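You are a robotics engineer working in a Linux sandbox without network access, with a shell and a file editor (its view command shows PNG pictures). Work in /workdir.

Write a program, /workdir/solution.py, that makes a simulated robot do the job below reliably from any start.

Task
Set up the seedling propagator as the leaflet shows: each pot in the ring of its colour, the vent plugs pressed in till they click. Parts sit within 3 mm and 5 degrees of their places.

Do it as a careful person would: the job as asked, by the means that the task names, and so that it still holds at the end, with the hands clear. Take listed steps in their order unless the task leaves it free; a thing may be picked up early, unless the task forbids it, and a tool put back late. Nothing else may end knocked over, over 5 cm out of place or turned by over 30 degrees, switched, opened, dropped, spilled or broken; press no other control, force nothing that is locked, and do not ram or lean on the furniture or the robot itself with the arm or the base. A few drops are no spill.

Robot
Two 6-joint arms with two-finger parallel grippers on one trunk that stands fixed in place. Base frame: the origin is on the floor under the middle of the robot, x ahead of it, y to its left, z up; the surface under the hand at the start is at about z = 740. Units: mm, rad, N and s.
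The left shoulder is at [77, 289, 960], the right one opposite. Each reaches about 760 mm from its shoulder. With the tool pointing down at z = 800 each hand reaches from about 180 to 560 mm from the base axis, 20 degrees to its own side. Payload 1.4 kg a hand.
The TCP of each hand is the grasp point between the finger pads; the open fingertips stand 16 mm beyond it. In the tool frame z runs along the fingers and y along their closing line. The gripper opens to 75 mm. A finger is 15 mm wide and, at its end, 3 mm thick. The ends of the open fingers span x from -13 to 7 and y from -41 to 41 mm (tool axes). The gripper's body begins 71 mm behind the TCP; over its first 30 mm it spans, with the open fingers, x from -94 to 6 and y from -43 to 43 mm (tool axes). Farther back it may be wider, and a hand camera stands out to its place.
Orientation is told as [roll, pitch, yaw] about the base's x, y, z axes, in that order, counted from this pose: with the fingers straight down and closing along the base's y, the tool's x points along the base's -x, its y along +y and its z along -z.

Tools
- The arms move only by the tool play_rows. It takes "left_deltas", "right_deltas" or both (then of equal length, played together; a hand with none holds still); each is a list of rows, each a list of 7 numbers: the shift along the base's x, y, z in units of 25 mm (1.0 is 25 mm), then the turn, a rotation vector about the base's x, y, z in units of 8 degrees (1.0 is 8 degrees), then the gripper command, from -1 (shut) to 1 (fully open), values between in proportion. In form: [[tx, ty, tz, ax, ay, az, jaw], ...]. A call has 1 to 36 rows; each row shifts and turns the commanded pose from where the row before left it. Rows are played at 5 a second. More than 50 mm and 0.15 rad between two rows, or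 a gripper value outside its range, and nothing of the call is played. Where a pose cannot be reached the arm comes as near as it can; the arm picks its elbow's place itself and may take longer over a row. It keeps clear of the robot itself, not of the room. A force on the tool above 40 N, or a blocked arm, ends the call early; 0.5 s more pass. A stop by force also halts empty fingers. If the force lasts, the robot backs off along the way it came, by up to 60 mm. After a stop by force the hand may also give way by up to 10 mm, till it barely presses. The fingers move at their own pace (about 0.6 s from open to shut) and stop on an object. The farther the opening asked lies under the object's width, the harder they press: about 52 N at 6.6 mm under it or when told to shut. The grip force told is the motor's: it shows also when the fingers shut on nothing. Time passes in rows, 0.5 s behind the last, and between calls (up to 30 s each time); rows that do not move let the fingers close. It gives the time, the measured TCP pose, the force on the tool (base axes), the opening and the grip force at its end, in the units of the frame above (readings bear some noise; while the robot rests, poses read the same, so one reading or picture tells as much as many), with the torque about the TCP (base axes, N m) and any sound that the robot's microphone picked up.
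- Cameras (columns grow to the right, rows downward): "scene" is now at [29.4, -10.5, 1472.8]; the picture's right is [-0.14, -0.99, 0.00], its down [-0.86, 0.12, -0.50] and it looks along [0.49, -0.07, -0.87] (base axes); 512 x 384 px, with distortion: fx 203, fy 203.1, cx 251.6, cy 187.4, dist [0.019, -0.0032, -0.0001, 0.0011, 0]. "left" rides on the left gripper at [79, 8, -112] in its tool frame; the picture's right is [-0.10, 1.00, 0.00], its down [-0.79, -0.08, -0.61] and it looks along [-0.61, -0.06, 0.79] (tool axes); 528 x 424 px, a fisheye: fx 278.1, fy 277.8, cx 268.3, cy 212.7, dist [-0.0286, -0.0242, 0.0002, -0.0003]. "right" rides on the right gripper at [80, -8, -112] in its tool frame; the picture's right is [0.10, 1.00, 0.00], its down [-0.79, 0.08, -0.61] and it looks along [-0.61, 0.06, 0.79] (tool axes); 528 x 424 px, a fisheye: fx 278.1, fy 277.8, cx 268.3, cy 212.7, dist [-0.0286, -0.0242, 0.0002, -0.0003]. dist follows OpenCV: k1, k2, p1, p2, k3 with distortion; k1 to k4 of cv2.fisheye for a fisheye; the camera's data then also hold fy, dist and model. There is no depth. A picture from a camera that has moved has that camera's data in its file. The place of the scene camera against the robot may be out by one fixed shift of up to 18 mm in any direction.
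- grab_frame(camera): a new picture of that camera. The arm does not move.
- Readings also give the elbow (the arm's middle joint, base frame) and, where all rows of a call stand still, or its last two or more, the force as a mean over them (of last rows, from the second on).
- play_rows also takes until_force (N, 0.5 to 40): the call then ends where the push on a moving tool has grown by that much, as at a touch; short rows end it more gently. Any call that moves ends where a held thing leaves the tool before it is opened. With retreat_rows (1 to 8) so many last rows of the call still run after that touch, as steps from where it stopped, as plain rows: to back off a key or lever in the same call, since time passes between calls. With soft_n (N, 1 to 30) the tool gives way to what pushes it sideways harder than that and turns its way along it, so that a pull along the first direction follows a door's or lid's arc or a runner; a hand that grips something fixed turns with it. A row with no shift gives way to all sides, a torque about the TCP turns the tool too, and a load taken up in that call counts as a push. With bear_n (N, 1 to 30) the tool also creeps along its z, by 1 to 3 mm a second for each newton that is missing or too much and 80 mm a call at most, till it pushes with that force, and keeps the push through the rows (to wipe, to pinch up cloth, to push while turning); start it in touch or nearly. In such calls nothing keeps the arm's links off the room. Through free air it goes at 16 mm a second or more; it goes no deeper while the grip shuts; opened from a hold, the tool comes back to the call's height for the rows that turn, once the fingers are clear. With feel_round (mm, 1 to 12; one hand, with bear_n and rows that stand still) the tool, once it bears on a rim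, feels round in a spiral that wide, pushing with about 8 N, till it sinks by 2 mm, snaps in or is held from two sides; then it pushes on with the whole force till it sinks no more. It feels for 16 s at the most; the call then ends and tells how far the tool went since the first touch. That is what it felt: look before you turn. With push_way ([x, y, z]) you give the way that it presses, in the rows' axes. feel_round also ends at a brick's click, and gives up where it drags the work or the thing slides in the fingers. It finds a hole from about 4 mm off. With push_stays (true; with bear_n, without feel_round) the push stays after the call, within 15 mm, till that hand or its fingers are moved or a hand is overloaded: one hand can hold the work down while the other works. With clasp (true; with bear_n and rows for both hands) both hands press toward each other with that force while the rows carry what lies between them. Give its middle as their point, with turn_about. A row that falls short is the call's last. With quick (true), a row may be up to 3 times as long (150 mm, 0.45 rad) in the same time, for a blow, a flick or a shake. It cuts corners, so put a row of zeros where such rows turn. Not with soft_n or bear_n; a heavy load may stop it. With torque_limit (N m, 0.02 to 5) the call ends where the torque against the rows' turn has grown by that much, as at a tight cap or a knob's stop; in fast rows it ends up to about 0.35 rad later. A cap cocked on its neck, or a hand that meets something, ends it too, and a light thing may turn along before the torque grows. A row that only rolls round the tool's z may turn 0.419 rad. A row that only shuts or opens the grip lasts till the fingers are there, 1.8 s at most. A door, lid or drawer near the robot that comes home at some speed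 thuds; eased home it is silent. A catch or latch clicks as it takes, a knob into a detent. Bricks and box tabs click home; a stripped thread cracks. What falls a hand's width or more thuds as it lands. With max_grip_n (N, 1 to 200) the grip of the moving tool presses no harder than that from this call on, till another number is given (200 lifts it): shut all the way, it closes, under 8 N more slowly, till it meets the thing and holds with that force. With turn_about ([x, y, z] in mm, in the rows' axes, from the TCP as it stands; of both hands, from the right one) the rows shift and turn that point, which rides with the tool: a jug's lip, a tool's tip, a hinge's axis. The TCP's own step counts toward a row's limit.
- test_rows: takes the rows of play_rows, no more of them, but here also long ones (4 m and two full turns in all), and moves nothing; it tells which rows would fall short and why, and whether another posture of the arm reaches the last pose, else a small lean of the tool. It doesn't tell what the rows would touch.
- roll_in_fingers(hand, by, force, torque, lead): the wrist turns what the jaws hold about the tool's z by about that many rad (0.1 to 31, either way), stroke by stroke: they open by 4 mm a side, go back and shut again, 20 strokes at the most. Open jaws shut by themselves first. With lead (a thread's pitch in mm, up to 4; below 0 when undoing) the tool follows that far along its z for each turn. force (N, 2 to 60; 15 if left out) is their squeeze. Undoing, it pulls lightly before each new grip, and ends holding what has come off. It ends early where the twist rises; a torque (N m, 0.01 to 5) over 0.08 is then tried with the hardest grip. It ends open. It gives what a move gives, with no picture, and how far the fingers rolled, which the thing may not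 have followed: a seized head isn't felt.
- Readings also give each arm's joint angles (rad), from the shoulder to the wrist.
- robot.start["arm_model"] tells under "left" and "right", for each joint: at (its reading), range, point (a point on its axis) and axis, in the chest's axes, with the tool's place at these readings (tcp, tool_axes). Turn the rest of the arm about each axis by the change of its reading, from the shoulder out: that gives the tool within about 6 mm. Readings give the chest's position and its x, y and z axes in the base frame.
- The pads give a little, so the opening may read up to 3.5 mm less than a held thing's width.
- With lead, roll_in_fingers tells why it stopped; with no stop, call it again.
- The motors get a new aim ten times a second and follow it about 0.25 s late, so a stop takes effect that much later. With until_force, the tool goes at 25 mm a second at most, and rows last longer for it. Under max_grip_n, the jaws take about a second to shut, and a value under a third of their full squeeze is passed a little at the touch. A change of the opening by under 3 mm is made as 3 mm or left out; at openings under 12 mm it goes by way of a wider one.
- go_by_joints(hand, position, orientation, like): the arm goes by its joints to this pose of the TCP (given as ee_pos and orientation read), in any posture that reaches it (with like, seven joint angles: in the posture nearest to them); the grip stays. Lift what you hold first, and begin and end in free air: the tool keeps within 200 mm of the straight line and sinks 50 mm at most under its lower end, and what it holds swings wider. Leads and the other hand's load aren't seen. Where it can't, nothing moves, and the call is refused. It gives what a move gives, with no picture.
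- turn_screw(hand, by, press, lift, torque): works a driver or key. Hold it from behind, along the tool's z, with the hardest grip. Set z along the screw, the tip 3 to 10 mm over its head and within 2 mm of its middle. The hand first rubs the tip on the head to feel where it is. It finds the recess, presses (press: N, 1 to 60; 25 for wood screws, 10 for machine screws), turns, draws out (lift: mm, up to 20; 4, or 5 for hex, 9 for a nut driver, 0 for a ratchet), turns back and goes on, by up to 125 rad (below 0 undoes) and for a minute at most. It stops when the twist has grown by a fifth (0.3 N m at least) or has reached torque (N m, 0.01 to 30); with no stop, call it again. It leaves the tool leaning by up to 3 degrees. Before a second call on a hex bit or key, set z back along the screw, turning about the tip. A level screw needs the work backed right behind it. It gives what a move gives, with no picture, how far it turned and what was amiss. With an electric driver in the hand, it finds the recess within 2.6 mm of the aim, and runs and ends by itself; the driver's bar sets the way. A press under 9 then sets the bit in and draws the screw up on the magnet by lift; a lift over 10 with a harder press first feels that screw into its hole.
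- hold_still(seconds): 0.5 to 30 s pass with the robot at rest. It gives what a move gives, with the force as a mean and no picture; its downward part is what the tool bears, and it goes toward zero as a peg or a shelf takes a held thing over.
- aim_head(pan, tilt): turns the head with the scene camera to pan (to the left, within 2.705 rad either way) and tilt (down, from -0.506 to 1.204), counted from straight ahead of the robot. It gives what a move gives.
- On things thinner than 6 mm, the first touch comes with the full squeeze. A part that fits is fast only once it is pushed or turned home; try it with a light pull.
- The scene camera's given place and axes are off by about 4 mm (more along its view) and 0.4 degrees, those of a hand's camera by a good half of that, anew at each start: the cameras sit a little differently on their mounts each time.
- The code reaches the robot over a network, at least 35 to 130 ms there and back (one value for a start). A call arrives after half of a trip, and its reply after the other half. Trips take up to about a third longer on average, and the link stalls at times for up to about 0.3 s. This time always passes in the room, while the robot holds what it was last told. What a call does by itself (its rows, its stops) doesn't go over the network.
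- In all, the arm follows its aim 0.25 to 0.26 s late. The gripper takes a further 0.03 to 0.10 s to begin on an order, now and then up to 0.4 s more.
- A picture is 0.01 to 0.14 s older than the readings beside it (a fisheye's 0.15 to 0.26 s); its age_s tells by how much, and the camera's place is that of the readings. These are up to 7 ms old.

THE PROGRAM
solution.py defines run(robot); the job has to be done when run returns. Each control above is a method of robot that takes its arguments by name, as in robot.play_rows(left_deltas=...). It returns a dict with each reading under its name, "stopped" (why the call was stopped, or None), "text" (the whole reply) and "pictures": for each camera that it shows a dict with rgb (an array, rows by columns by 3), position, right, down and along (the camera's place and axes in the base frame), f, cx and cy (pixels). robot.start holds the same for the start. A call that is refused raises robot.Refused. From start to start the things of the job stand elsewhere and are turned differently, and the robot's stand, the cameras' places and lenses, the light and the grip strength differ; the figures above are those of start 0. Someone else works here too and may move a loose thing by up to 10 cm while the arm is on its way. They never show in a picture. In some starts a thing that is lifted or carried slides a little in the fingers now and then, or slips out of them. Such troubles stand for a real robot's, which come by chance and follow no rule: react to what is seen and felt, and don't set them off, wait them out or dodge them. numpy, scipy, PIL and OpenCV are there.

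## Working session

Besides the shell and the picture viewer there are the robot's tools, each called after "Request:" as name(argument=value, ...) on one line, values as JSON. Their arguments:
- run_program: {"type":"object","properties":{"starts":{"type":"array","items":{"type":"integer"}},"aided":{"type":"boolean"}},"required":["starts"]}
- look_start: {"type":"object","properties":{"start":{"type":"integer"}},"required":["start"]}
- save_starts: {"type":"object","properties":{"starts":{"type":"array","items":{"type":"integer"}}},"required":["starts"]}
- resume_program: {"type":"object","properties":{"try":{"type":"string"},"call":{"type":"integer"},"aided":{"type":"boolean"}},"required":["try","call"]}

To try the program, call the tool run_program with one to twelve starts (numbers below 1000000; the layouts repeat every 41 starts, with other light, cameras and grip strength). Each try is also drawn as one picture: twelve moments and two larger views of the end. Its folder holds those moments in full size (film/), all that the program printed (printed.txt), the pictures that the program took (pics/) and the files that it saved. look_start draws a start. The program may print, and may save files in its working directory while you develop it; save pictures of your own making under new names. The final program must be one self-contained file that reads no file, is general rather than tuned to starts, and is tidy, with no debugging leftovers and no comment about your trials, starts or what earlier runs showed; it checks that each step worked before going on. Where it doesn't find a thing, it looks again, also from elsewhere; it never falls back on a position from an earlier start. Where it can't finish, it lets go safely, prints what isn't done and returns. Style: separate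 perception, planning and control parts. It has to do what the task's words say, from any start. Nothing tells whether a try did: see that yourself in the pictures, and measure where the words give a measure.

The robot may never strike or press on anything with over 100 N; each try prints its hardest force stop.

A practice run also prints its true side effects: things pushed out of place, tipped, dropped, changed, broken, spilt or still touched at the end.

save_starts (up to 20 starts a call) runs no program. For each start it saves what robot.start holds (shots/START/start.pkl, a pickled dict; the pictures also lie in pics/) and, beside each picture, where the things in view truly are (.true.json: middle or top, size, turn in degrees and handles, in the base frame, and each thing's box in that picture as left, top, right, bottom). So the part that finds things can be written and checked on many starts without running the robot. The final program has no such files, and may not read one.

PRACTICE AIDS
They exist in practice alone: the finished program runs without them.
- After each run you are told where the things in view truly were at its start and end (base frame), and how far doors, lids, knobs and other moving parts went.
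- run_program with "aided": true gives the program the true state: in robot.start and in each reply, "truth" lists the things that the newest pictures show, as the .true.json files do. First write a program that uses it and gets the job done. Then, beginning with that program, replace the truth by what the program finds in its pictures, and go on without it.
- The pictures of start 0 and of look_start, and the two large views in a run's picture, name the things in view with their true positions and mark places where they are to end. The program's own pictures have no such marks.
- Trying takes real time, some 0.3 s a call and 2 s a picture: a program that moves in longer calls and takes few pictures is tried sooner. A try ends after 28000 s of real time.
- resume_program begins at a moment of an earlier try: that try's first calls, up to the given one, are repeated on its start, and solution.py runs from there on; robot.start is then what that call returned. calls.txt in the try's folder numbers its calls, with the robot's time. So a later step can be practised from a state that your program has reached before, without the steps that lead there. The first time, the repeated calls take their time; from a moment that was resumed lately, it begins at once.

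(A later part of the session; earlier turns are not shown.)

```bash
cd /workdir && sed -n 1,300p src/e_control.py
```

```text
# ======================================================================================================================
# Control
# ======================================================================================================================

# Poses of the left hand (mirrored for the right) high above the table: x, y, z, tilt and yaw in degrees.
PARK = (230, 430, 1000, 0, 0)
SURVEYS = [[(430, 400, 970, 10, 0), (500, 250, 970, 15, 0), (400, 160, 970, 10, -10), (230, 120, 980, 0, -10), PARK],
           [(320, 540, 950, 0, 40), (500, 470, 950, 30, 0), (540, 330, 950, 30, -25), (500, 90, 950, 25, -10),
            (330, 60, 940, 5, -55), (290, 270, 950, -10, 0), PARK]]
# What a miss counts for (in mm) for each mm or rad along and about x, y and z.
MISS_WEIGHTS = np.array([1, 1, 0.4, 20, 20, 70])
# Where a part is tried in turn when it catches on a rim: mm along and across the line of sight.
PECKS = [(0, 0), (0, 0), (1.5, 0), (-1.5, 0), (0, 1.3), (0, -1.3), (2.8, 0), (-2.8, 0)]
MAX_ROUNDS, MAX_ATTEMPTS = 70, 8


class Mishap(Exception):
    """A move went wrong, and the job goes on from how things stand now."""


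class Unfinished(Exception):
    """A step of the job cannot be done."""


def raised(step, height):
    return step + np.r_[height * UP, 0, 0, 0]


class Hand:
    """Moves one arm and its gripper.

    Friction lets each joint rest anywhere in a band around its command. The band's middle drifts and is learnt.
    """
    BAND = np.array([0.0025, 0.019, 0.008, 0.006, 0.005, 0.004])
    STRIDE = 3.5

    def __init__(self, robot, side, belief):
        self.robot, self.side, self.arm = robot, side, Arm(side)
        tool = self.arm.forward(self._read_joints(robot.start))
        self.eye = Eye(self.arm, inverse(tool) @ camera_pose(robot.start["pictures"][side]), belief)
        self.jaw, self.parked, self.clicked, self.shot = 75.0, False, False, None
        self.move, self.width = None, 0.0
        self._read(robot.start)
        self.command, self.middle = self.joints, np.zeros(6)

    @property
    def tool(self):
        return self.eye.tool.world

    @property
    def held(self):
        return self.move.thing if self.move else None

    def _read_joints(self, reply):
        """The third of the seven readings belongs to no joint of these arms."""
        return np.delete(reply[self.side + "_joint angles"], 2)

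    def _read(self, reply):
        self.joints = self._read_joints(reply)
        self.opening, self.force = reply[self.side + "_opening"], np.array(reply[self.side + "_contact_force"])
        if self.held and self.held.kind.snaps and any(word in str(reply.get("heard")) for word in ("snap", "click")):
            self.clicked = True
        self.eye.posture.read(self.joints)

    def play(self, commands, rests=1, **options):
        """Plays commands for the joints, one a row."""
        rows, last = [], self.arm.forward(self.command)
        for pose in map(self.arm.forward, commands):
            step = step_between(last, pose)
            parts = int(max(length(step[:3]) / 48, length(step[3:]) / 0.14)) + 1
            rows, last = rows + [[*step[:3] / 25 / parts, *step[3:] / (8 * DEG) / parts]] * parts, pose
        rows = [[*map(float, row), self.jaw / 37.5 - 1] for row in rows + [[0] * 6] * rests]
        self.parked = False
        for first in range(0, len(rows), 36):
            reply = self.robot.play_rows(**{self.side + "_deltas": rows[first:first + 36]}, **options)
            self._read(reply)
            DBG.played(self, commands, reply)  # dbg
            if reply["stopped"] or "out of reach" in reply["text"]:
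                self.restart()
                raise Mishap(f"the {self.side} arm was stopped ({reply['stopped'] or 'out of reach'})")
        self.command = commands[-1] if len(commands) else self.command

    def restart(self):
        """Makes the pose in which the arm stands its commanded one."""
        reply = self.robot.hold_still(seconds=1.0)
        self._read(reply)
        self.command, self.middle = self.joints, np.zeros(6)
        with contextlib.suppress(self.robot.Refused):
            self._read(self.robot.go_by_joints(hand=self.side, position=reply[self.side + "_ee_pos"],
                                               orientation=reply[self.side + "_orientation"],
                                               like=reply[self.side + "_joint angles"]))

    def follow(self, waypoints, learn=True, rests=1):
        """Takes the joints through waypoints, with the command of each moving joint at the leading end of its band."""
        commands, last, ways = [], self.joints, np.zeros(6)
        for joints in waypoints:
            moving = np.abs(joints - last) > 0.0004
            ways, last = np.where(moving, np.sign(joints - last), ways), np.where(moving, joints, last)
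            commands.append(np.clip(last + self.middle + ways * self.BAND, *self.arm.LIMITS.T + [[0.005], [-0.005]]))
        self.play(commands, rests + 3 * int(min(self.joints[2], last[2]) < EASY_ELBOW + 0.15))
        lag = self.command - self.joints
        if np.abs(lag).max() > 0.12:
            DBG.note("RESTART", lag.round(3).tolist())  # dbg
            self.restart()
        elif learn:
            self.middle = np.clip(self.middle + 0.4 * np.abs(ways) * (lag - ways * self.BAND - self.middle), -0.04, 0.04)
        if self.held and self.opening < self.width - 3.5:
            raise Mishap(f"the {self.held.kind.name} slipped")

    def relax(self):
        """Stops pushing on whatever the hand touches."""
        self.follow([self.joints])

    def travel(self, legs):
        """Follows legs of waypoints, each with a gentle start and end."""
        waypoints = [self.joints]
        for leg in (leg for leg in legs if np.abs(leg[-1] - leg[0]).max() > 0.002):
            poses = [self.arm.forward(joints) for joints in leg]
            steps = np.array([step_between(*pair) for pair in zip(poses, poses[1:])])
            needs = [length(steps[:, :3]) / 28, length(steps[:, 3:]) / 0.085, np.abs(np.diff(leg, axis=0)).max(1) / 0.05]
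            times = np.r_[0, np.cumsum(np.max(needs, 0) + 1e-6)]
            marks = times[-1] * (1 - np.cos(np.linspace(0, np.pi, int(times[-1]) + 5)[1:])) / 2
            waypoints += list(np.array([np.interp(marks, times, column) for column in leg.T]).T)
        self.follow(waypoints, rests=2)

    def go_high(self, x, y, z, tilt, yaw):
        """Goes straight to a pose high above the table, given as for the left hand."""
        axes = about_z(self.arm.sign * yaw * DEG) @ about_y(-tilt * DEG) @ FINGERS_DOWN
        self.travel([np.linspace(self.joints, self.arm.inverse(make_pose([x, self.arm.sign * y, z], axes)), 20)])

    def _change(self, frame, step, spare_shoulder):
        """The change of the joints for a small step of a frame that rides with the tool."""
        weights = np.array([1, 1, 1, 25, 25, 60])
        slopes = self.arm.jacobian(self.joints + self.eye.posture.offsets, frame.world[:3, 3]) * weights[:, None]
        slopes[:, 1] *= not spare_shoulder
        return np.linalg.solve(slopes.T @ slopes + 4 * np.eye(6), slopes.T @ (step * weights))

    def steer(self, frame, step, spare_shoulder=False, learn=True, elbow=0.46):
        """Shifts a frame that rides with the tool, and turns the tool about it.

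        The shoulder's joint sticks and then jumps, so small steps are left to the others, at the cost of a slight lean.
        """
        pivot = make_pose(frame.world[:3, 3])

        def way(count):
            tools = [nudged(pivot, step * k / count) @ inverse(pivot) @ self.tool for k in range(1, count + 1)]
            return self.arm.within(self.eye.joints_for(np.array(tools)), elbow)

        if length(step[:3]) > 9 and not spare_shoulder or length(step[3:]) > 0.06:
            rows = max(length(step[:3]) / 11, length(step[3:]) / 0.04, np.abs(way(1) - self.joints).max() / 0.035)
            waypoints = way(int(rows) + 2)
        else:
            change = self._change(frame, step, spare_shoulder or abs(self._change(frame, step, False)[1]) < 0.014)
            rows = int(np.abs(change).max() / 0.035) + 2
            waypoints = self.arm.within(np.linspace(self.joints, self.joints + change, rows + 1)[1:])
        self.follow(waypoints, learn)

    def settle(self, frame, miss, tolerance):
        """Steers a frame that rides with the tool until its miss, as the readings give it, is within the tolerance."""
        for attempt in range(6):
            if length(miss() * MISS_WEIGHTS) < tolerance * (1 + 0.15 * attempt):
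                break
            self.steer(frame, miss())

    def lower(self, frame, miss, floor):
        """Lowers a frame in short steps till it is this high above where it has no miss; tells if the way was free."""
        aim = -miss()[2]
        while aim > floor:
            aim = max(aim - self.STRIDE, floor)
            self.steer(frame, raised(miss(), aim), learn=False)
            lag = -miss()[2] - aim
            DBG.note("   lower", aim, miss(), self.force)  # dbg
            if lag > 8 or lag > 2.5 and self.force[2] > 3:
                return False
        return True

    def wiggle(self, frame, miss):
        """Bears lightly on what a held part has caught on and rubs the part round in circles."""
        circles = np.vstack([circle(radius, 0, count=8) for radius in (2.5, 4, 2)] + [np.zeros(3)])
        self.follow([self.joints + self._change(frame, raised(miss, -4) + np.r_[way, 0, 0, 0], True) for way in circles], False)

    def press(self, frame):
        """Pushes straight down, harder and harder, till something clicks. Each joint leads by its share of the load."""
        start, lead = self.command, self.arm.jacobian(self.joints, frame.world[:3, 3])[2] / -self.arm.STIFFNESS
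        force = 0
        while not self.clicked and force < 27:
            force += 3
            self.play([start + lead * (force - 1.5), start + lead * force])
        DBG.note("pressed", force, self.force, self.clicked)  # dbg
        self.play([start + lead * force * k / 3 for k in (2, 1, 0)])
        return self.clicked

    def rise(self, height):
        if height > 3:
            self.steer(self.eye.tool, raised(np.zeros(6), height), elbow=min(EASY_ELBOW, self.joints[2]))

    def set_jaw(self, opening, **options):
        self.jaw = float(opening)
        self.play([], rests=2, **options)

    def shoot(self):
        reply = self.robot.grab_frame(camera=self.side)
        DBG.shot(self, reply)  # dbg
        self.shot = Shot(self.eye, reply["pictures"][self.side], self.opening, self.held)
        return self.shot

    def park(self):
        if not self.parked:
            self.rise(920 - self.tool[2, 3])
            self.go_high(*PARK)
            self.parked = True


class Workplace:
    """Both hands and what they see: looking, searching, taking and putting."""

    def __init__(self, robot, parts):
        self.robot, self.scene, self.planner, self.aim = robot, Scene(parts), None, None
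        self.hands = {hand.eye: hand for hand in (Hand(robot, side, self.scene.belief) for side in ("left", "right"))}

    # Moving about

    def park(self, but=None):
        for hand in self.hands.values():
            if hand is not but:
                hand.park()

    def go_over(self, hand, tool, height=0.0, opening=None):
        """Takes a hand to some height over a pose, with the other one out of the way. An empty hand keeps high."""
        self.aim, tool = (hand.eye, tool), shifted(tool, height * UP)
        self.park(but=hand)
        if opening:
            hand.rise(SAFE_HEIGHT - hand.tool[2, 3])
            hand.jaw = float(opening)
        goal = hand.arm.within(hand.eye.joints_for(tool), EASY_ELBOW)
        hand.travel(self.planner.path(hand.eye, hand.joints, goal, opening or hand.opening, hand.held))
        if length(step_between(hand.tool, tool) * [1, 1, 1, 150, 150, 150]) > 40:
            raise Mishap(f"the {hand.side} hand did not get there")

    # Looking

    def begin(self):
        """Finds the leaflets with the head's camera and the parts with those of the hands."""
        self.park()
        self.robot.aim_head(pan=0.0, tilt=0.85)
        leaflets = find_leaflets(self.robot.grab_frame(camera="scene")["pictures"]["scene"])
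        self.survey()
        self.planner = Planner(self.scene, list(self.hands), leaflets)

    def survey(self):
        """Looks over the whole table for the lost parts, and again from elsewhere if one is still missing."""
        shots = []
        for poses in SURVEYS:
            self.park()
            for hand in self.hands.values():
                hand.jaw = 75.0
                for pose in poses:
                    hand.go_high(*pose)
                    shots.append(hand.shoot())
                    self.scene.calibrate(shots[-1])
                hand.parked = True
            self.scene.survey(shots)
            for hand in self.hands.values():
                hand.eye.move_to(hand.joints)
            DBG.scene(self, "survey")  # dbg
            if not self.scene.lost:
                return
        raise Unfinished("not found: " + ", ".join(thing.kind.name for thing in self.scene.lost))

    def look(self, hand, *shifted_things):
        """Takes a picture and updates the scene, allowing for some things having been shifted a little."""
        for thing in shifted_things:
            self.scene.belief.loosen(thing, thing.spread(2.5, yaw=1.5))
        tracks = self.scene.observe(hand.shoot())
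        DBG.tracks(self, hand, tracks)  # dbg
        return tracks

    def look_again(self, hand, *shifted_things):
        """Lets the arm come to rest and takes another picture, allowing for more play in the arm than is usual."""
        hand.play([], rests=4)
        self.scene.belief.loosen(hand.eye.tool, 3 * Eye.PLAY)
        DBG.note("AGAIN")  # dbg
        return self.look(hand, *shifted_things)

    def expect(self, hand, thing, tracks):
        """Makes sure that the picture shows a thing where it was seen last or, if it is hidden, what it is joined to."""
        def shows():
            joined = [track for other, track in tracks.items() if other.root is thing.root and track.good]
            return tracks[thing].good or tracks[thing].in_view < 0.5 and sum(track.count for track in joined) > 40

        if not shows():
            tracks = self.look_again(hand, thing.root)
        if not shows():
            self.scene.doubted.add(thing)
            raise Mishap(f"the {thing.kind.name} is not where it was")

    def check_load(self, hand, *shifted_things):
        """Looks at the held part, which may have slid or turned between the pads."""
```

```bash
cd /workdir && sed -n 300,600p src/e_control.py; cat tmp/dbg.py; cat tmp/sum.py
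```

```text
        """Looks at the held part, which may have slid or turned between the pads."""
        thing = hand.held
        self.scene.belief.loosen(thing, SLIDING, PAD_MIDDLE)
        tracks = self.look(hand, *shifted_things)
        if tracks[thing].match < 0.75 and tracks[thing].in_view > 0.5:
            poses = [slid(thing.pose, angle * DEG, way) for angle in (-24, -12, 0, 12, 24) for way in (0, 4)]
            if self.scene.refit(thing, hand.shot, hand.eye.tool, poses, 3 * SLIDING, max(40, 0.7 * tracks[thing].count), 0.7):
                tracks = self.scene.observe(hand.shot)
        return tracks

    def try_seat(self, hand, thing, seat):
        """Tests in the last picture whether a part has come to rest on its seat after all."""
        pose = inverse(seat.parent.world) @ nudged(thing.world, seat.miss(thing))
        return self.scene.refit(thing, hand.shot, seat.parent, [pose], thing.spread(1, 1, 1, 1))

    def search(self, thing, seat):
        """Looks from several sides for a part that a picture has missed: in its place, on its seat and nearby."""
        shots, near_seat, glimpsed = [], seat and length(seat.miss(thing)[:2]) < 40, False
        for eye, tool in self.planner.outlooks(thing, [hand.shot for hand in self.hands.values()]):
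            hand = self.hands[eye]
            self.go_over(hand, tool, opening=75)
            track = self.look(hand, thing.root)[thing]
            if track.convincing or near_seat and self.try_seat(hand, thing, seat):
                self.scene.doubted.discard(thing)
                return True
            shots.append(hand.shot)
            if self.scene.relocate(thing, shots):
                DBG.note("relocated", thing.kind.name, thing.world[:3, 3])  # dbg
                return True
            glimpsed |= track.good and thing.parent is not None
        if glimpsed:
            self.scene.doubted.discard(thing)
        return glimpsed

    # Taking and putting

    def take(self, move):
        """Grips a part and lifts it."""
        hand, thing, grip = self.hands[move.eye], move.thing, move.grip
        tool, opening = thing.world @ move.hold, grip.opening(APPROACH_GAP)

        def miss(height):
            return lambda: raised(step_between(hand.tool, thing.world @ move.hold), height)

        self.go_over(hand, tool, max(HOVER, SAFE_HEIGHT - tool[2, 3]), opening)
        self.expect(hand, thing, self.look(hand, thing.root))
        for height, tolerance in ((grip.depth + 9, 2.5), (0, 1.6)):
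            hand.settle(hand.eye.tool, miss(height), tolerance)
            if not self.look(hand)[thing].good and self.look_again(hand)[thing].absent:
                raise Mishap(f"the {thing.kind.name} is not where it was")
        hand.settle(hand.eye.tool, miss(0), 1.0)
        DBG.note("grasp miss", miss(0)())  # dbg
        if length(miss(0)() * MISS_WEIGHTS) < 4:
            hand.set_jaw(0, max_grip_n=grip.squeeze)
        DBG.note("closed", hand.opening, grip.width)  # dbg
        if not -5 < hand.opening - grip.width < 3:
            hand.set_jaw(opening, max_grip_n=200)
            self.scene.doubted.add(thing)
            raise Mishap(f"the fingers missed the {thing.kind.name}")
        self.scene.attach(thing, hand.eye.tool, IN_HAND, squeezed(thing, move.hold, hand.tool))
        hand.move, hand.width, hand.clicked = move, hand.opening, False
        self.look(hand)
        hand.rise(20)
        self.check_load(hand)

    def put(self, hand, seat):
        """Sets the held part on a seat and lets go of it."""
        thing, (cost, tool) = hand.held, self.planner.seating(hand.move, seat)
        if not np.isfinite(cost):
            DBG.note("seating", hand.eye.joints_for(seat.world @ inverse(thing.world) @ hand.tool).round(2).tolist())  # dbg
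            raise Mishap(f"the {thing.kind.name} cannot be put down as it is held")
        if seat.parent and not thing.kind.is_round:
            self.go_over(hand, self.planner.beside(hand.shot, thing, shifted(tool, seat.hover * UP), seat.parent))
            self.expect(hand, seat.parent, self.check_load(hand, seat.parent))
            tool = self.planner.seating(hand.move, seat)[1]
        self.go_over(hand, tool, seat.hover)
        if seat.parent and thing.kind.is_round:
            self.expect(hand, seat.parent, self.check_load(hand, seat.parent.root))
        else:
            self.check_load(hand)
        hand.settle(thing, lambda: raised(seat.miss(thing), seat.hover - 22), 2.5)
        if seat.gates:
            if thing in self.scene.doubted:
                raise Mishap(f"the {thing.kind.name} does not show in the hand")
            self.guide_in(hand, seat)
        else:
            hand.lower(thing, lambda: seat.miss(thing), -4)
            self.check_load(hand)
        self.let_go(hand, seat)

    def guide_in(self, hand, seat):
        """Lowers the held part through the seat's gates; where it catches it is lifted and tried a little aside."""
        thing, gates = hand.held, seat.gates
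        ahead = unit((seat.world[:3, 3] - hand.eye.camera.world[:3, 3]) * [1, 1, 0])
        for along, across in PECKS:
            offset = np.r_[along * ahead + across * np.cross(UP, ahead), 0, 0, 0]

            def miss():
                return seat.miss(thing) + offset

            for (height, tolerance), (floor, _) in zip(gates, [*gates[1:], (-6, 0)]):
                self.line_up(hand, lambda: raised(miss(), height + 3), tolerance)
                hand.steer(thing, raised(miss(), height - 2.5), spare_shoulder=True, learn=False)
                DBG.note("entered", raised(miss(), height), hand.force)  # dbg
                if not hand.lower(thing, miss, floor + 3):
                    break
            if not hand.clicked:
                self.check_load(hand)
            DBG.note("down", seat.miss(thing), "fault", seat.fault(thing), hand.force)  # dbg
            if not thing.kind.is_round and not seat.has_taken(thing) and -seat.miss(thing)[2] < gates[-1][0] + 3:
                hand.wiggle(thing, seat.miss(thing))
                self.check_load(hand, seat.parent)
                DBG.note("wiggled", seat.miss(thing), "fault", seat.fault(thing), hand.force)  # dbg
            if hand.clicked or seat.has_taken(thing) and (not thing.kind.snaps or hand.press(thing)):
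                return
            left = -seat.miss(thing)[2]
            gates = [gate for gate in seat.gates if gate[0] < left + 7] or seat.gates[-1:]
            hand.rise(gates[0][0] + 3 - left)
        raise Mishap(f"the {thing.kind.name} does not go in")

    def line_up(self, hand, miss, tolerance):
        """Steers and looks in turn till a picture shows the held part where it should be."""
        for _ in range(4):
            hand.settle(hand.held, miss, tolerance)
            self.look(hand)
            DBG.note("align", miss())  # dbg
            if length(miss() * MISS_WEIGHTS) < 1.4 * tolerance:
                return
        hand.settle(hand.held, miss, tolerance)

    def let_go(self, hand, seat):
        """Opens the fingers, draws them up and looks at how the part stands."""
        thing, grip = hand.held, hand.move.grip
        hand.relax()
        self.scene.attach(thing, seat.parent, thing.spread(1, 1, 1, 1), None if seat.parent else seat.settled(thing))
        hand.move = None
        hand.set_jaw(grip.opening(RELEASE_GAP), max_grip_n=200)
        hand.rise(grip.depth + 14)
        convincing = self.look(hand)[thing].convincing
        if seat.parent and not (convincing and seat.fault(thing) < seat.tolerance):
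            self.try_seat(hand, thing, seat)
        if not convincing:
            self.scene.doubted.add(thing)
        DBG.note("released", seat.miss(thing), "fault", seat.fault(thing))  # dbg
        DBG.scene(self, "put", thing)  # dbg

    def empty_hands(self):
        """After a mishap, sets down what a hand still holds and notes what it has lost."""
        for hand in (hand for hand in self.hands.values() if hand.held):
            thing, move = hand.held, hand.move
            hand.play([], rests=4)
            if hand.opening < hand.width / 2:
                place = make_pose([*thing.world[:2, 3], TABLE], about_z(heading(thing.world)))
                self.scene.attach(thing, None, spread(5), place)
                self.scene.doubted.add(thing)
                hand.move = None
            elif hand.clicked:
                self.let_go(hand, move.seat)
            else:
                hand.width = hand.opening
                seat = self.planner.aside(move)
                if seat is None:
                    raise Unfinished(f"there is no room to set the {thing.kind.name} down")
                self.put(hand, seat)

    def end(self):
        """Leaves nothing in the hands and takes them out of the way."""
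        for hand in self.hands.values():
            with contextlib.suppress(Mishap, self.robot.Refused):
                if hand.held:
                    thing, below = hand.held, Seat(None, make_pose([*hand.held.world[:2, 3], TABLE]))
                    hand.move = None
                    hand.lower(thing, lambda: raised(np.zeros(6), below.miss(thing)[2]), -4)
                    hand.set_jaw(min(hand.opening + 14, 75))
            for _ in range(3):
                with contextlib.suppress(Mishap, self.robot.Refused):
                    hand.park()


class Job:
    """The steps of the leaflet, each of them checked before the next begins."""

    def __init__(self, robot):
        tray, rack, dome, tube, gauge = (Thing(make()) for make in (make_tray, make_rack, make_dome, make_tube, make_float))
        pots, plugs = {colour: Thing(make_pot(colour)) for colour in RINGS}, [Thing(kind) for kind in [make_plug()] * 2]
        self.tray, self.plugs, self.steps = tray, plugs, [[rack], [tube], [gauge], list(pots.values()), [dome], plugs]
        self.seats = {rack: Seat(tray, make_pose(TRAY_FLOOR * UP), 3.0, [(LEDGE - TRAY_FLOOR, 1.3), (3.5, 0.6)]),
                      tube: Seat(rack, np.eye(4), 4.5, [(PLATE, 0.6)]),
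                      gauge: Seat(tube, make_pose(TUBE_FLOOR * UP), 4.5, [(40, 0.6)]),
                      dome: Seat(tray, make_pose(LEDGE * UP), 4.8, [(48, 2.5), (RIM - LEDGE, 0.8)])}
        for colour, pot in pots.items():
            self.seats[pot] = Seat(rack, make_pose([*RINGS[colour], 0]), 5.0, [(PLATE, 1.0)])
        for plug, x in zip(plugs, VENTS):
            self.seats[plug] = Seat(dome, make_pose([x, 0, ROOF - STUB]), 4.5, [(STUB, 0.6)])
        plain = [tray, rack, dome, pots["yellow"], pots["blue"], pots["orange"], gauge, *plugs]
        self.place = Workplace(robot, [*plain, pots["white"], tube])
        self.scene, self.done, self.snapped = self.place.scene, set(), set()
        self.attempts, self.searches = collections.Counter(), collections.Counter()
        self.tray_is_placed = False

    @property
    def to_do(self):
        return [thing for step in self.steps for thing in step if thing not in self.done]

    def run(self):
        self.place.begin()
        for _ in range(MAX_ROUNDS):
            try:
                self.place.empty_hands()
                self.clear_doubts()
                self.check_seats()
                if self.doubts():
                    continue
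                if not self.to_do:
                    return
                self.carry_out(self.next_move())
            except (Mishap, self.place.robot.Refused) as mishap:
                print(f"Trying again: {mishap}.")
                self.place.planner.shun(*self.place.aim)
                DBG.note("MISHAP", str(mishap))  # dbg
        raise Unfinished("too much went wrong")

    def doubts(self):
        """The parts that a picture has missed, but for those under the dome and those that were often missed wrongly."""
        covered = [thing for step in self.steps[:4] for thing in step] if self.steps[4][0] in self.done else []
        return [thing for thing in self.scene.parts
                if thing in self.scene.doubted and thing not in covered and self.searches[thing] < 3]

    def clear_doubts(self):
        while self.doubts():
            thing = self.doubts()[0]
            seat, was_done = self.seats.get(thing), thing in self.done
            DBG.note("SEARCH", thing.kind.name); DBG.focus = [thing]  # dbg
            self.searches[thing] += 1
            if self.place.search(thing, seat):
                if was_done and thing.parent is not seat.parent:
                    self.done.discard(thing)
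            elif was_done:
                self.scene.doubted.discard(thing)
            else:
                self.scene.lost.add(thing)
                self.place.survey()

    def check_seats(self):
        """Ticks off the parts that are seen on their seats. After the last of several, their base is looked over."""
        for step in self.steps:
            for thing in (thing for thing in step if thing not in self.done):
                seat = self.seats[thing]
                fits = seat.fault(thing) < seat.tolerance * (0.9 + 0.1 * self.attempts[thing])
                if thing.parent is seat.parent and (thing in self.snapped if thing.kind.snaps else fits):
                    self.scene.attach(thing, seat.parent, thing.spread(0.6, 0.1, 0.1, 0.4), seat.settled(thing))
                    self.done.add(thing)
                    DBG.note("DONE", thing.kind.name)  # dbg
                    if len(step) > 1 and self.done.issuperset(step):
                        self.scene.doubted.add(seat.parent)
                        self.searches.clear()

    def next_move(self):
        planner = self.place.planner
        if not self.tray_is_placed:
            places = {self.tray: np.eye(4)}
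            for thing in self.to_do:
                places[thing] = places[self.seats[thing].parent] @ self.seats[thing].pose
            move = planner.tray_move(self.tray, {thing: places[thing] for thing in self.to_do})
            if move and self.attempts[self.tray] < 3:
                return move
            self.tray_is_placed = True
        things = [thing for thing in next(step for step in self.steps if self.to_do[0] in step) if thing not in self.done]
        if things == self.plugs:
            self.seats.update(zip(things, planner.pair_off(things, [self.seats[thing] for thing in things])))
        return planner.first_of({thing: self.seats[thing] for thing in things})

    def carry_out(self, move):
        thing, hand = move.thing, self.place.hands[move.eye]
        if not np.isfinite(move.cost):
            raise Unfinished(f"there is no way to bring the {thing.kind.name} to its place")
        if self.attempts[thing] >= MAX_ATTEMPTS:
            raise Unfinished(f"the {thing.kind.name} could not be fitted")
        DBG.move(thing, move)  # dbg
        self.attempts[thing] += 1
        self.searches[thing] = 0
        self.place.take(move)
        try:
            self.place.put(hand, move.seat)
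        finally:
            if hand.clicked and thing.kind.snaps:
                self.snapped.add(thing)
        self.tray_is_placed = True


def run(robot):
    job = Job(robot)
    try:
        job.run()
        print("The propagator is set up.")
    except (Unfinished, Mishap, robot.Refused) as reason:
        print(f"Stopped: {reason}. Not in place: {', '.join(thing.kind.name for thing in job.to_do)}.")
    job.place.end()


import pickle, time, traceback
np.set_printoptions(precision=1, suppress=True, linewidth=200)
NAMES = {'green water tray': 'tray', 'grey pot rack': 'rack', 'clear dome': 'dome', 'black gauge tube': 'tube', 'orange float': 'float', 'red vent plug': 'plug', **{c + ' seedling pot': c + ' pot' for c in RINGS}}
class Dbg:
    def __init__(s): s.log = []; s.truth = []; s.t = 0; s.n = 0; s.focus = None; s.out = open('dbg.txt', 'w'); s.moves = 0
    def fmt(s, a):
        if isinstance(a, np.ndarray) and a.shape == (6,): return str(a[:3].round(1)) + str((a[3:] / DEG).round(1))
        return str(round(a, 2) if isinstance(a, float) else a)
    def note(s, *a): print(f'{s.t:6.1f}', *map(s.fmt, a), file=s.out, flush=True)
    def played(s, hand, commands, r):
        s.t = r['time']; s.moves += 1
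        s.log.append(('play', hand.side, np.array(commands), hand.joints, hand.middle.copy(), hand.force, hand.opening, s.t))
        if r['stopped']: s.note('STOPPED', r['stopped'], hand.force, hand.opening)
        extra = [l for l in r['text'].splitlines() if l.strip() and not l.startswith(('time', 'left_', 'right_', 'chest', 'head pan', 'left joints allow', 'right joints allow'))]
        if extra: s.note('TEXT', str(extra)[:300])
    def shot(s, hand, r):
        s.truth = r.get('truth') or []; s.n += 1; s.pic = r['pictures'][hand.side]
        s.log.append(('shot', hand.side, s.n, hand.joints, hand.opening, {k: v for k, v in s.pic.items() if k != 'rgb'}, s.truth, s.t))
    def err(s, th):
        T = [t for t in s.truth if NAMES.get(t['name']) == th.kind.name]
        if not T: return ''
        c = carry(th.world, [0, 0, th.kind.height / 2]); t = min(T, key=lambda t: length(c - t['centre']))
        return f"e{(c - t['centre']).round(1)}" + ('' if th.kind.is_round else f"y{((heading(th.world) / DEG - t['yaw']) + 90) % 180 - 90:.1f}") + f"t{lean(th.world) / DEG:.1f}/{t['tilt']}"
    def tracks(s, job, hand, tracks):
        s.log.append(('fit', hand.side, s.n, hand.eye.camera.world, hand.tool, [(t.kind.name, t.world, k.count, k.match, k.fill, k.seen) for t, k in tracks.items()]))
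        f = [t for t in (s.focus or []) if t in tracks]
        bad = [f'{t.kind.name}:{k.match:.2f}' for t, k in tracks.items() if t not in f and not k.good and k.in_view > 0.7]
        s.note(f'  #{s.n} m{s.moves}', *[f'{t.kind.name} {tracks[t].count}/{tracks[t].match:.2f} {s.err(t)}' for t in f], *(['BAD'] + bad if bad else [])); s.moves = 0
    def scene(s, job, tag, thing=None):
        if thing is None: s.note(tag, *[f'{t.kind.name}{t.world[:2, 3].round()}' for t in job.scene.things])
        s.save()
    def move(s, thing, m):
        s.focus = [thing] + (m.seat.parent.lineage()[:1] if m.seat.parent else [])
        s.note('MOVE', thing.kind.name, m.eye.arm.side, 'w', m.grip.width, 'tilt', round(np.degrees(np.arcsin(-m.hold[2, 0]))), 'cost', float(m.cost), 'from', thing.world[:3, 3].round(), 'to', m.seat.world[:3, 3].round(), 'cpu', round(time.process_time()))
    def save(s): pickle.dump(s.log, open('log.pkl', 'wb'))
DBG = Dbg()
_run = run
def run(robot):
    try: _run(robot)
    except Exception: DBG.note(traceback.format_exc()); print(traceback.format_exc()[-600:])
    DBG.note('END cpu', round(time.process_time()), 'pics', DBG.n); DBG.save()
# compact per-move summary of a run's dbg.txt
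import sys,re,glob
for d in [x for a in sys.argv[1:] for x in sorted(glob.glob(f'/workdir/runs/{a}*' if '_' not in a else f'/workdir/runs/{a}'))]:
    out=[]; 
    for l in open(d+'/dbg.txt'):
        w=l.split()
        if len(w)<2: continue
        t=w[0]
        if w[1]=='MOVE':
            m=re.search(r'MOVE (.*) (left|right) w (\d+) tilt (\S+) cost (\S+) from \[(.*?)\] to \[(.*?)\]',l); z=float(m[7].split()[2])
            out.append(f"\n  {float(t):4.0f} {m[1]} {m[2][0]}{m[3]}/{m[4]}({float(m[5]):.1f}){'>' if z<741 else ''}")
        elif w[1]=='down': out.append('d'+re.search(r'fault (\S+)',l)[1][:4])
        elif w[1]=='wiggled': out.append('w'+re.search(r'fault (\S+)',l)[1][:4])
        elif w[1] in('RESTART','AGAIN'): out.append(w[1])
        elif w[1]=='align': out.append('.')
        elif w[1]=='released': out.append('r'+w[-1][:4])
        elif w[1]=='pressed': out.append('P'+w[2]+('' if w[-1]=='True' else '!'))
        elif w[1]=='DONE': out.append('ok')
        elif w[1]=='SEARCH': out.append('S:'+w[2])
        elif w[1]=='relocated': out.append('reloc')
        elif w[1]=='refit' and w[-1]=='True': out.append('RF'+w[3])
        elif w[1]=='MISHAP': out.append('['+' '.join(w[2:])[:60]+']')
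        elif w[1]=='survey' and out: out.append('SURVEY')
        elif w[1]=='END': out.append('END '+t)
        elif 'Traceback' in l: out.append('TRACEBACK')
        elif w[1]=='TEXT' and 'stops so far' not in l and 'snap' not in l: out.append('T:'+l[13:90].strip())
    print(d.split('/')[-1],re.sub(r'\. (?=\.)','.',' '.join(out)))
```

```bash
cd /workdir && cat tmp/smoke.py; cat tmp/fake.py | head -70; python tmp/sum.py 023; grep -n -B12 -A6 "seating" runs/023_start12/dbg.txt | tail -50 | cut -c1-200
```

```text
# smoke test: replays a run's pictures to the program (kinematic robot), till they run out
import sys; args=sys.argv[1:]; sys.argv=sys.argv[:1]+['smoke']
src=open('/workdir/tmp/fake.py').read(); exec(src[:src.index('def _obs')])
show=open('/workdir/tmp/show.py').read(); exec(show[show.index('def load'):show.index('def view_of')])
d='/workdir/runs/'+args[0]; S=load(d); left=[S[n] for n in sorted(S)][:int(args[1]) if len(args)>1 else 40]
class Out(BaseException): pass
class Replay(Fake):
    def grab_frame(s,camera):
        if camera=='scene': return s.reply()
        if not left: raise Out
        e=left.pop(0); s.last=e; return dict(pictures={camera:dict(e['pic'],rgb=cv2.imread(e['file'])[...,::-1])},truth=e['truth'])
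_shoot=Hand.shoot
def shoot(self):
    if left: R.q[self.side]=self.joints=left[0]['joints']; self.eye.posture.read(self.joints); self.command=self.joints; R.cmd[self.side]=self.arm.forward(self.joints)
    return _shoot(self)
Hand.shoot=shoot
_take=Workplace.take
def take(self,move): R.width=move.grip.width; return _take(self,move)
Workplace.take=take
R=Replay(int(args[0].split('start')[1])%41)
try: run(R)
except Out: pass
print(os.popen(r'grep -v "lower\|align" dbg.txt | cut -c1-150 | tail -%s'%(args[2] if len(args)>2 else 12)).read())
# control-flow test: kinematic robot with dead bands, perception stubbed out
import os,sys,pickle
exec(open('/workdir/tmp/dev.py').read()); d=f'/tmp/fk{sys.argv[1]}'; os.makedirs(d,exist_ok=True); os.chdir(d); exec(open('/workdir/tmp/dbg.py').read())
class Fake:
    class Refused(Exception): pass
    def __init__(s,n):
        s.start=pickle.load(open(f'/workdir/shots/{n}/start.pkl','rb')); s.n=n; s.t=0; s.calls=0; s.pics=0
        s.cmd={a:tool_of(s.start,a) for a in('left','right')}; s.q={a:Arm(a).inverse(s.cmd[a]) for a in s.cmd}; s.op={a:75 for a in s.cmd}; s.width=0; s.low=1e9
    def reply(s):
        r=dict(time=s.t,stopped=None,text='',heard='snap' if s.click else None,pictures=s.start['pictures'])
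        for a in s.cmd:
            T=Arm(a).forward(s.q[a]); r[a+'_ee_pos']=T[:3,3]; r[a+'_orientation']=Rotation.from_matrix(T[:3,:3]@FINGERS_DOWN).as_euler('xyz'); r[a+'_opening']=s.op[a]; r[a+'_joint angles']=np.insert(s.q[a],2,0); r[a+'_contact_force']=[0,0,0]
        return r
    click=False
    def play_rows(s,left_deltas=None,right_deltas=None,**kw):
        s.calls+=1
        for a,rows in(('left',left_deltas),('right',right_deltas)):
            if rows is None: continue
            assert 1<=len(rows)<=36; A=Arm(a)
            for r in rows:
                r=np.array(r); assert length(r[:3])*25<=50 and length(r[3:6])*8*DEG<=0.15 and -1<=r[6]<=1 and np.isfinite(r).all()
                s.cmd[a]=nudged(s.cmd[a],np.r_[r[:3]*25,r[3:6]*8*DEG]); g=A.inverse(s.cmd[a])
                if A.margin(g)<-0.01: print('LIMIT',g)
                B=Hand.BAND; s.q[a]=np.clip(s.q[a],g-B,g+B); s.t+=0.2
                s.op[a]=(r[6]+1)*37.5 or s.width
        s.t+=0.6; return s.reply()
    def grab_frame(s,camera): s.pics+=1; return s.reply()
    def aim_head(s,**k): return s.reply()
    hold_still=aim_head
    def go_by_joints(s,hand,**k): print('GOBY'); s.cmd[hand]=Arm(hand).forward(s.q[hand]); return s.reply()
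def _obs(self,shot):
    out={}
    for t in self.things: k=out[t]=Track(t); k.count=200; k.match=k.fill=k.seen=0.9
    self.doubted.clear()
    return out
def _survey(self,shots):
    T=truth(R.n)
    for t in self.parts:
        k=next(i for i,(n,_) in enumerate(T) if n==t.kind.name); self.attach(t,None,spread(1),T.pop(k)[1])
def _refit(self,thing,shot,parent,poses,dev,**k): self.attach(thing,parent,dev,parent.world@poses[0]); return True
Scene.observe=_obs; Scene.survey=_survey; Scene.calibrate=lambda s,shot:True; Scene.refit=_refit
_aw=View._against_wood; View._against_wood=lambda s,c:_aw(s,c) if isinstance(s,HeadView) else (np.zeros((2,2,2)),np.zeros((2,2)))
_take=Workplace.take
def take(self,move): R.width=move.grip.width; return _take(self,move)
Workplace.take=take
_press=Hand.press
def press(self,*a):
    R.click=True; r=_press(self,*a); R.click=False; return r
Hand.press=press
_lower=Hand.lower
Hand.lower=lambda s,f,m,floor:_lower(s,f,m,max(floor,0))
_mv=DBG.move
def mv(t,m): OUT.append(f'{t.kind.name[:2]}:{m.eye.arm.side[0]}{m.grip.width}/{round(np.degrees(np.arcsin(-m.hold[2,0])))}({m.cost:.1f})'+('' if m.seat.parent else '>')); _mv(t,m)
DBG.move=mv
import io
for n in map(int,sys.argv[1:]):
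    R=Fake(n); t0=time.time(); OUT=[]; b=io.StringIO()
    with contextlib.redirect_stdout(b): run(R)
    print(n,'sim',round(R.t),'calls',R.calls,'pics',R.pics,'cpu',round(time.time()-t0),*OUT,*[l for l in b.getvalue().splitlines() if not l.startswith(('leaflet','The prop'))],flush=True)
023_start1 
    60 rack r7/20(0.6) .. d5.72 w5.36 . d4.94 w5.12 .. d5.04 w5.62 .. d1.53 r0.57 ok 
   209 tube r22/10(0.2) .... d0.85 r1.54 ok 
   281 float r12/15(0.1) .... d0.91 r2.1 ok 
   368 orange pot r42/40(4.9) . d3.41 r3.67 ok 
   417 yellow pot r42/35(3.2) RF74/0.89/t1 T:'stopped in row 1 (right hand): the held thing left the tool; the commanded p [the right arm was stopped (stopped in row 1 (right hand): th] S:yellow 
   464 yellow pot r42/30(2.5) . d2.37 r2.17 ok 
   522 white pot r42/10(0.2) . d1.48 r1.67 ok 
   567 blue pot r42/20(0.7) . d1.7 r2.38 ok S:rack 
   630 dome l47/40(11.4)> r1.76 
   675 dome r47/40(6.1) .. d1.34 r2.28 ok 
   756 plug r28/20(0.4) . d0.76 P12 r0.47 ok 
   802 plug r28/15(0.2) . d0.85 P9 r0.69 ok S:dome END 863.5
023_start12 
    61 rack r7/15(0.1) ..... d5.6 w7.92 ... d5.68 w6.97 ... d4.46 w4.92 .. d4.76 w7.59 . d4.32 w6.15 . d1.44 r0.83 ok 
   263 tube r22/15(0.3) .. d1.36 r1.48 ok 
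   318 float r12/10(0.0) . d1.07 r0.99 ok 
   365 orange pot r42/15(0.1) . d0.61 r1.7 ok 
   412 white pot r42/10(0.4) . d1.58 r1.88 ok 
   460 yellow pot r42/35(2.8) [the yellow pot cannot be put down as it is held] r3.61 
   512 yellow pot r42/30(1.8) .... d4.06 r4.81 S:yellow ok 
   593 blue pot r42/10(0.2) .. d1.3 r1.92 ok S:rack 
   652 dome r13/25(0.7) ... d2.15 r1.23 ok 
   728 plug r28/10(0.1) .. d1.23 P9 r0.46 ok 
   792 plug r28/10(0.0) [the plug cannot be put down as it is held] r2.79 
   830 plug r28/10(0.3) .. d1.8 P9 r0.52 ok S:dome END 893.9
023_start14 
    56 tray r10/20(15.5)> r0.5 
   127 rack r7/35(3.4) ..... d2.13 r1.35 ok 
   208 tube r22/15(0.3) . d1.45 r1.49 ok 
   253 float r12/15(0.1) .. d1.41 r1.55 ok 
   305 yellow pot r42/20(0.3) . d1.44 r1.91 ok 
   354 orange pot r42/10(0.2) .. d1.46 r1.07 ok 
   414 white pot r42/10(0.2) ... d1.1 r1.59 ok 
   467 blue pot r42/10(0.2) .. d2.67 r2.21 ok S:rack 
   544 dome l47/15(4.3)> T:'stopped in row 5 (left hand): the held thing left the tool; the commanded po [the left arm was stopped (stopped in row 5 (left hand): the ] S:dome 
   592 dome l13/15(4.3)> T:'stopped in row 9 (left hand): the held thing left the tool; the commanded po [the left arm was stopped (stopped in row 9 (left hand): the ] S:dome 
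   648 dome l13/15(4.5)> r1.64 
   693 dome r47/25(0.8) .. d1.58 r1.66 ok 
   764 plug r28/15(0.1) .. d0.67 P12 r1.29 ok 
   817 plug r28/30(1.4) . d2.37 P12 r1.78 ok S:dome END 877.7
023_start17 
    59 rack r7/35(2.7) ..... d4.67 w4.11 . d4.72 w4.98 ... d5.55 w6.13 .... d6.01 w7.74 .... d1.88 r1.41 ok 
   350 tube l22/40(4.7) .... d1.25 r1.94 ok 
   416 float l12/35(4.0) .... d2.92 r3.56 ok 
   523 white pot l42/40(6.3) .. d2.31 r1.44 ok 
   580 orange pot r42/40(4.8) ... d1.64 r3.15 ok 
   655 yellow pot r42/10(4.5)> r1.79 
   691 yellow pot l42/25(1.3) .... d0.52 r1.22 ok 
   775 blue pot r42/30(1.7) RF78/0.92/t1 .. d1.15 r1.74 ok S:rack 
   862 dome l13/45(6.8) ... d0.9 r1.39 ok 
   939 plug l28/35(3.3) [the plug cannot be put down as it is held] r5.07 
   985 plug l28/35(3.4) .. d2.17 P6 r2.26 ok 
  1052 plug r28/40(4.3) ... d1.76 P9 r2.29 ok S:dome END 1138.4
023_start22 
    56 tray r10/10(43.0)> r2.97 
   123 rack r26/35(5.0)> r1.13 
   166 rack r7/10(0.2) ... d1.12 r1.05 ok 
   229 tube r22/20(0.3) . d1.61 r1.78 ok 
   280 float r12/10(0.0) ... d0.85 r0.75 ok 
   337 yellow pot r42/35(3.3) . d3.54 r4.88 ok 
   391 blue pot r42/10(0.2) . d1.35 r1.21 S:blue ok 
   452 white pot r42/10(0.2) .. d2.14 r2.51 ok 
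   505 orange pot r42/10(0.2) .. d2.14 r2.38 S:orange ok S:rack 
   587 dome l47/30(2.0) .. d1.43 r1.1 ok 
   659 plug l28/20(0.3) ... d3.49 .. d0.76 P9 r0.77 ok 
   754 plug r28/50(8.9)> AGAIN [the fingers missed the plug] S:plug 
   827 plug r28/50(10.2)> AGAIN [the plug is not where it was] S:plug 
   878 plug r28/50(12.3)> AGAIN [the plug cannot be put down as it is held] END 959.1
023_start26 
    55 white pot r42/10(3.3)> r1.29 
   127 rack r16/50(20.4)> AGAIN AGAIN r3.12 S:rack 
   183 rack r7/25(0.6) ... d1.27 r0.69 ok 
   244 tube r22/30(1.5) .. d1.22 r1.41 ok 
   297 float r12/15(0.1) RF54/0.81/t1 .... d3.76 r3.99 ok 
   406 yellow pot r42/40(4.6) . d2.21 r3.6 ok 
   466 orange pot r42/25(0.7) . d2.06 r2.03 ok 
   509 white pot r42/20(0.5) . d1.51 r1.75 ok 
   565 blue pot r42/10(0.2) ... d1.96 r1.79 S:blue ok S:rack 
   660 dome l13/45(9.7)> r0.78 
   710 dome r13/35(2.5) .. d0.87 r0.97 ok 
   779 plug r28/20(0.3) .... d2.33 P3 r1.18 ok 
   849 plug r28/20(0.3) .. d1.39 P9 r1.33 ok S:dome END 922.3
023_start28 
    60 rack r7/15(0.3) .... d4.69 w7.93 .... d3.97 w6.07 .. d4.39 w5.98 .... d6.01 w7.19 . d1.25 r1.04 ok 
   245 tube l22/-50(5.6)> r4.05 
   299 tube r22/10(0.2) . d1.99 r1.53 ok 
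   359 float l12/-50(5.4)> r0.71 
   410 float r12/10(0.0) . d1.0 r0.95 ok 
   469 yellow pot r42/10(0.2) . d1.22 r1.55 ok 
   514 white pot r42/10(0.3) .. d1.26 r1.33 ok 
   571 blue pot r42/-10(3.8) . d2.12 r2.2 ok 
   618 orange pot r42/0(0.5) AGAIN [the orange pot is not where it was] S:orange reloc 
   644 orange pot r42/10(0.3) . d1.12 r1.9 ok S:rack 
   690 dome r13/30(1.6) ..... d1.21 r1.46 ok 
   760 plug r28/10(0.0) [the plug cannot be put down as it is held] r3.26 
   798 plug r28/10(0.1) .. d1.47 P12 r0.62 ok 
   844 plug r28/10(0.2) ... d1.83 P12 r0.53 ok S:dome END 907.6
023_start5 
    54 tray r10/20(27.3)> r2.96 
   143 rack r26/50(18.0)> r4.69 
   184 rack r26/35(6.2) [the right hand did not get there] r2.69 
   262 rack r26/35(6.2) AGAIN [the tray is not where it was] r2.76 
   318 rack r26/35(7.5) [the rack cannot be put down as it is held] r2.92 
   355 float l12/10(3.1)> r0.52 
   403 rack r26/35(9.1) ...... d1.56 r1.45 ok 
   522 tube r22/20(0.4) ... d1.71 r1.32 ok 
   583 float r12/30(1.6) . d1.58 RF34/0.76/t0 r0.74 S:float ok 
   644 blue pot r42/30(1.6) . d2.49 r3.39 ok 
   700 yellow pot r42/25(0.9) T:'stopped in row 4 (right hand): the held thing left the tool; the commanded p [the right arm was stopped (stopped in row 4 (right hand): th] S:yellow SURVEY SURVEY END 878.7
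190- 455.5 down [-1.   0.9 -0.5][0.1 1.  0. ] fault 1.58 [ 0.1 -0.6  4.2]
191- 460.1   #81 m3 white pot 33/1.00 e[-2.6 -1.1  1.7]t0.5/0 rack 229/0.94 e[-1.4 -1.3 -0.3]y-0.3t0.1/0
192- 460.1 released [-1.  1. -1.][0.2 0.5 0. ] fault 1.88
193- 460.1 DONE white pot
194- 460.1 MOVE yellow pot right w 42 tilt 35 cost 2.77 from [ 666. -480.  740.] to [ 418. -262.  744.] cpu 64
195- 472.0   #82 m3 yellow pot 76/0.81 e[ 0.5 -3.3  1. ]t0.0/0 rack 0/0.00 e[-1.4 -1.3 -0.3]y-0.3t0.1/0
196- 474.9   #83 m1 yellow pot 96/0.82 e[ 0.  -3.2  1. ]t0.0/0 rack 0/0.00 e[-1.5 -1.3 -0.3]y-0.3t0.1/0
197- 479.0   #84 m2 yellow pot 107/0.85 e[ 1.2 -3.2  1. ]t0.0/0 rack 0/0.00 e[-1.5 -1.3 -0.3]y-0.3t0.1/0
198- 488.8 grasp miss [-0.6  0.1 -2.2][-0.1  0.1 -0. ]
199- 490.6 closed 41.0 42
200- 490.6   #85 m6 yellow pot 93/0.89 e[ 3.5 -2.4  0.3]t0.4/0 rack 0/0.00 e[-1.5 -1.3 -0.3]y-0.3t0.1/0
201- 492.9   #86 m1 yellow pot 94/0.91 e[ 3.7 -3.3 -0. ]t0.8/0 rack 0/0.00 e[-1.5 -1.3 -0.3]y-0.3t0.1/0
202: 492.9 seating [0.3, 0.51, 2.02, 0.55, 2.2, 1.68]
203- 492.9 MISHAP the yellow pot cannot be put down as it is held
204- 501.0   #87 m2 yellow pot 93/0.89 e[ 4.8 -0.4 -1. ]t0.8/0 rack 0/0.00 e[-1.5 -1.3 -0.3]y-0.3t0.1/0
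205- 504.3    lower 3.13 [ 0.9 -0.1 -1.8][ 0.1 -0.   0. ] [ 1.6 -0.4 -0.6]
206- 505.5    lower -0.37 [ 1.3 -0.2 -0.1][ 0.1 -0.   0. ] [-0.5  0.4 -0.2]
207- 506.7    lower -3.87 [0.3 0.8 1.9][ 0.   0.3 -0. ] [0.9 0.6 0.2]
208- 508.0    lower -4 [-2.   1.   2.2][ 0.4  1.  -0. ] [3.  0.5 0.9]
--
330- 787.1 pressed 9 [-0.3 -1.2  9.1] True
331- 792.4   #135 m7 plug 104/1.00 e[-0.9 -1.4 -0.1]t0.7/0 dome 312/0.80 e[-1.9 -1.5 -0.1]y-0.6t0.1/0
332- 792.4 released [-0.2  0.2  0.3][ 0.5 -0.2  0. ] fault 0.46
333- 792.4 DONE plug
334- 792.4 MOVE plug right w 28 tilt 10 cost 0.01 from [ 267. -117.  740.] to [ 391. -254.  838.] cpu 87
335- 799.1   #136 m1 plug 36/1.00 e[-1.7 -0.8  0. ]t0.0/0 dome 142/0.79 e[-1.6 -1.5 -0.1]y-0.5t0.1/0
336- 802.8   #137 m1 plug 108/1.00 e[-1.9 -0.5  0. ]t0.0/0 dome 76/0.87 e[-1.8 -1.3 -0.2]y-0.5t0.1/0
337- 804.8   #138 m1 plug 122/0.96 e[-2.  -0.5  0. ]t0.0/0 dome 64/0.93 e[-2.  -1.2 -0.2]y-0.4t0.2/0
338- 804.8 grasp miss [0.1 0.6 1.5][ 0.2 -0.3 -0.1]
339- 807.0 closed 26.2 28
340- 807.0   #139 m1 plug 100/0.98 e[-2.5 -1.1  0.9]t0.1/0 dome 64/0.90 e[-2.1 -1.2 -0.3]y-0.4t0.2/0
341- 809.4   #140 m1 plug 100/0.96 e[-2.6 -0.8  0.5]t0.9/1 dome 82/0.84 e[-2.1 -1.2 -0.3]y-0.5t0.2/0
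342: 809.4 seating [0.12, 0.24, 2.0, 0.92, 1.73, 2.29]
343- 809.4 MISHAP the plug cannot be put down as it is held
344- 815.5   #141 m2 plug 100/0.89 e[-1.6 -0.4 -0.2]t1.6/1 dome 66/0.74 e[-1.4 -1.1 -0.3]y-0.4t0.2/0
345- 820.1    lower 7.17 [ 0.1  0.7 -7.4][-0.1  0.2  0. ] [0.7 0.5 0.5]
346- 821.4    lower 3.67 [ 0.6  0.2 -2.4][ 0.2 -0.2  0. ] [-0.9 -1.3 -0.4]
347- 822.6    lower 0.17 [-0.  -0.4 -0.8][-0.4  0.1  0. ] [ 0.6  0.4 -0.7]
348- 823.9    lower -3.33 [-1.4 -0.9  0.7][-0.2  0.3  0. ] [-2.5 -0.9  2.3]
```

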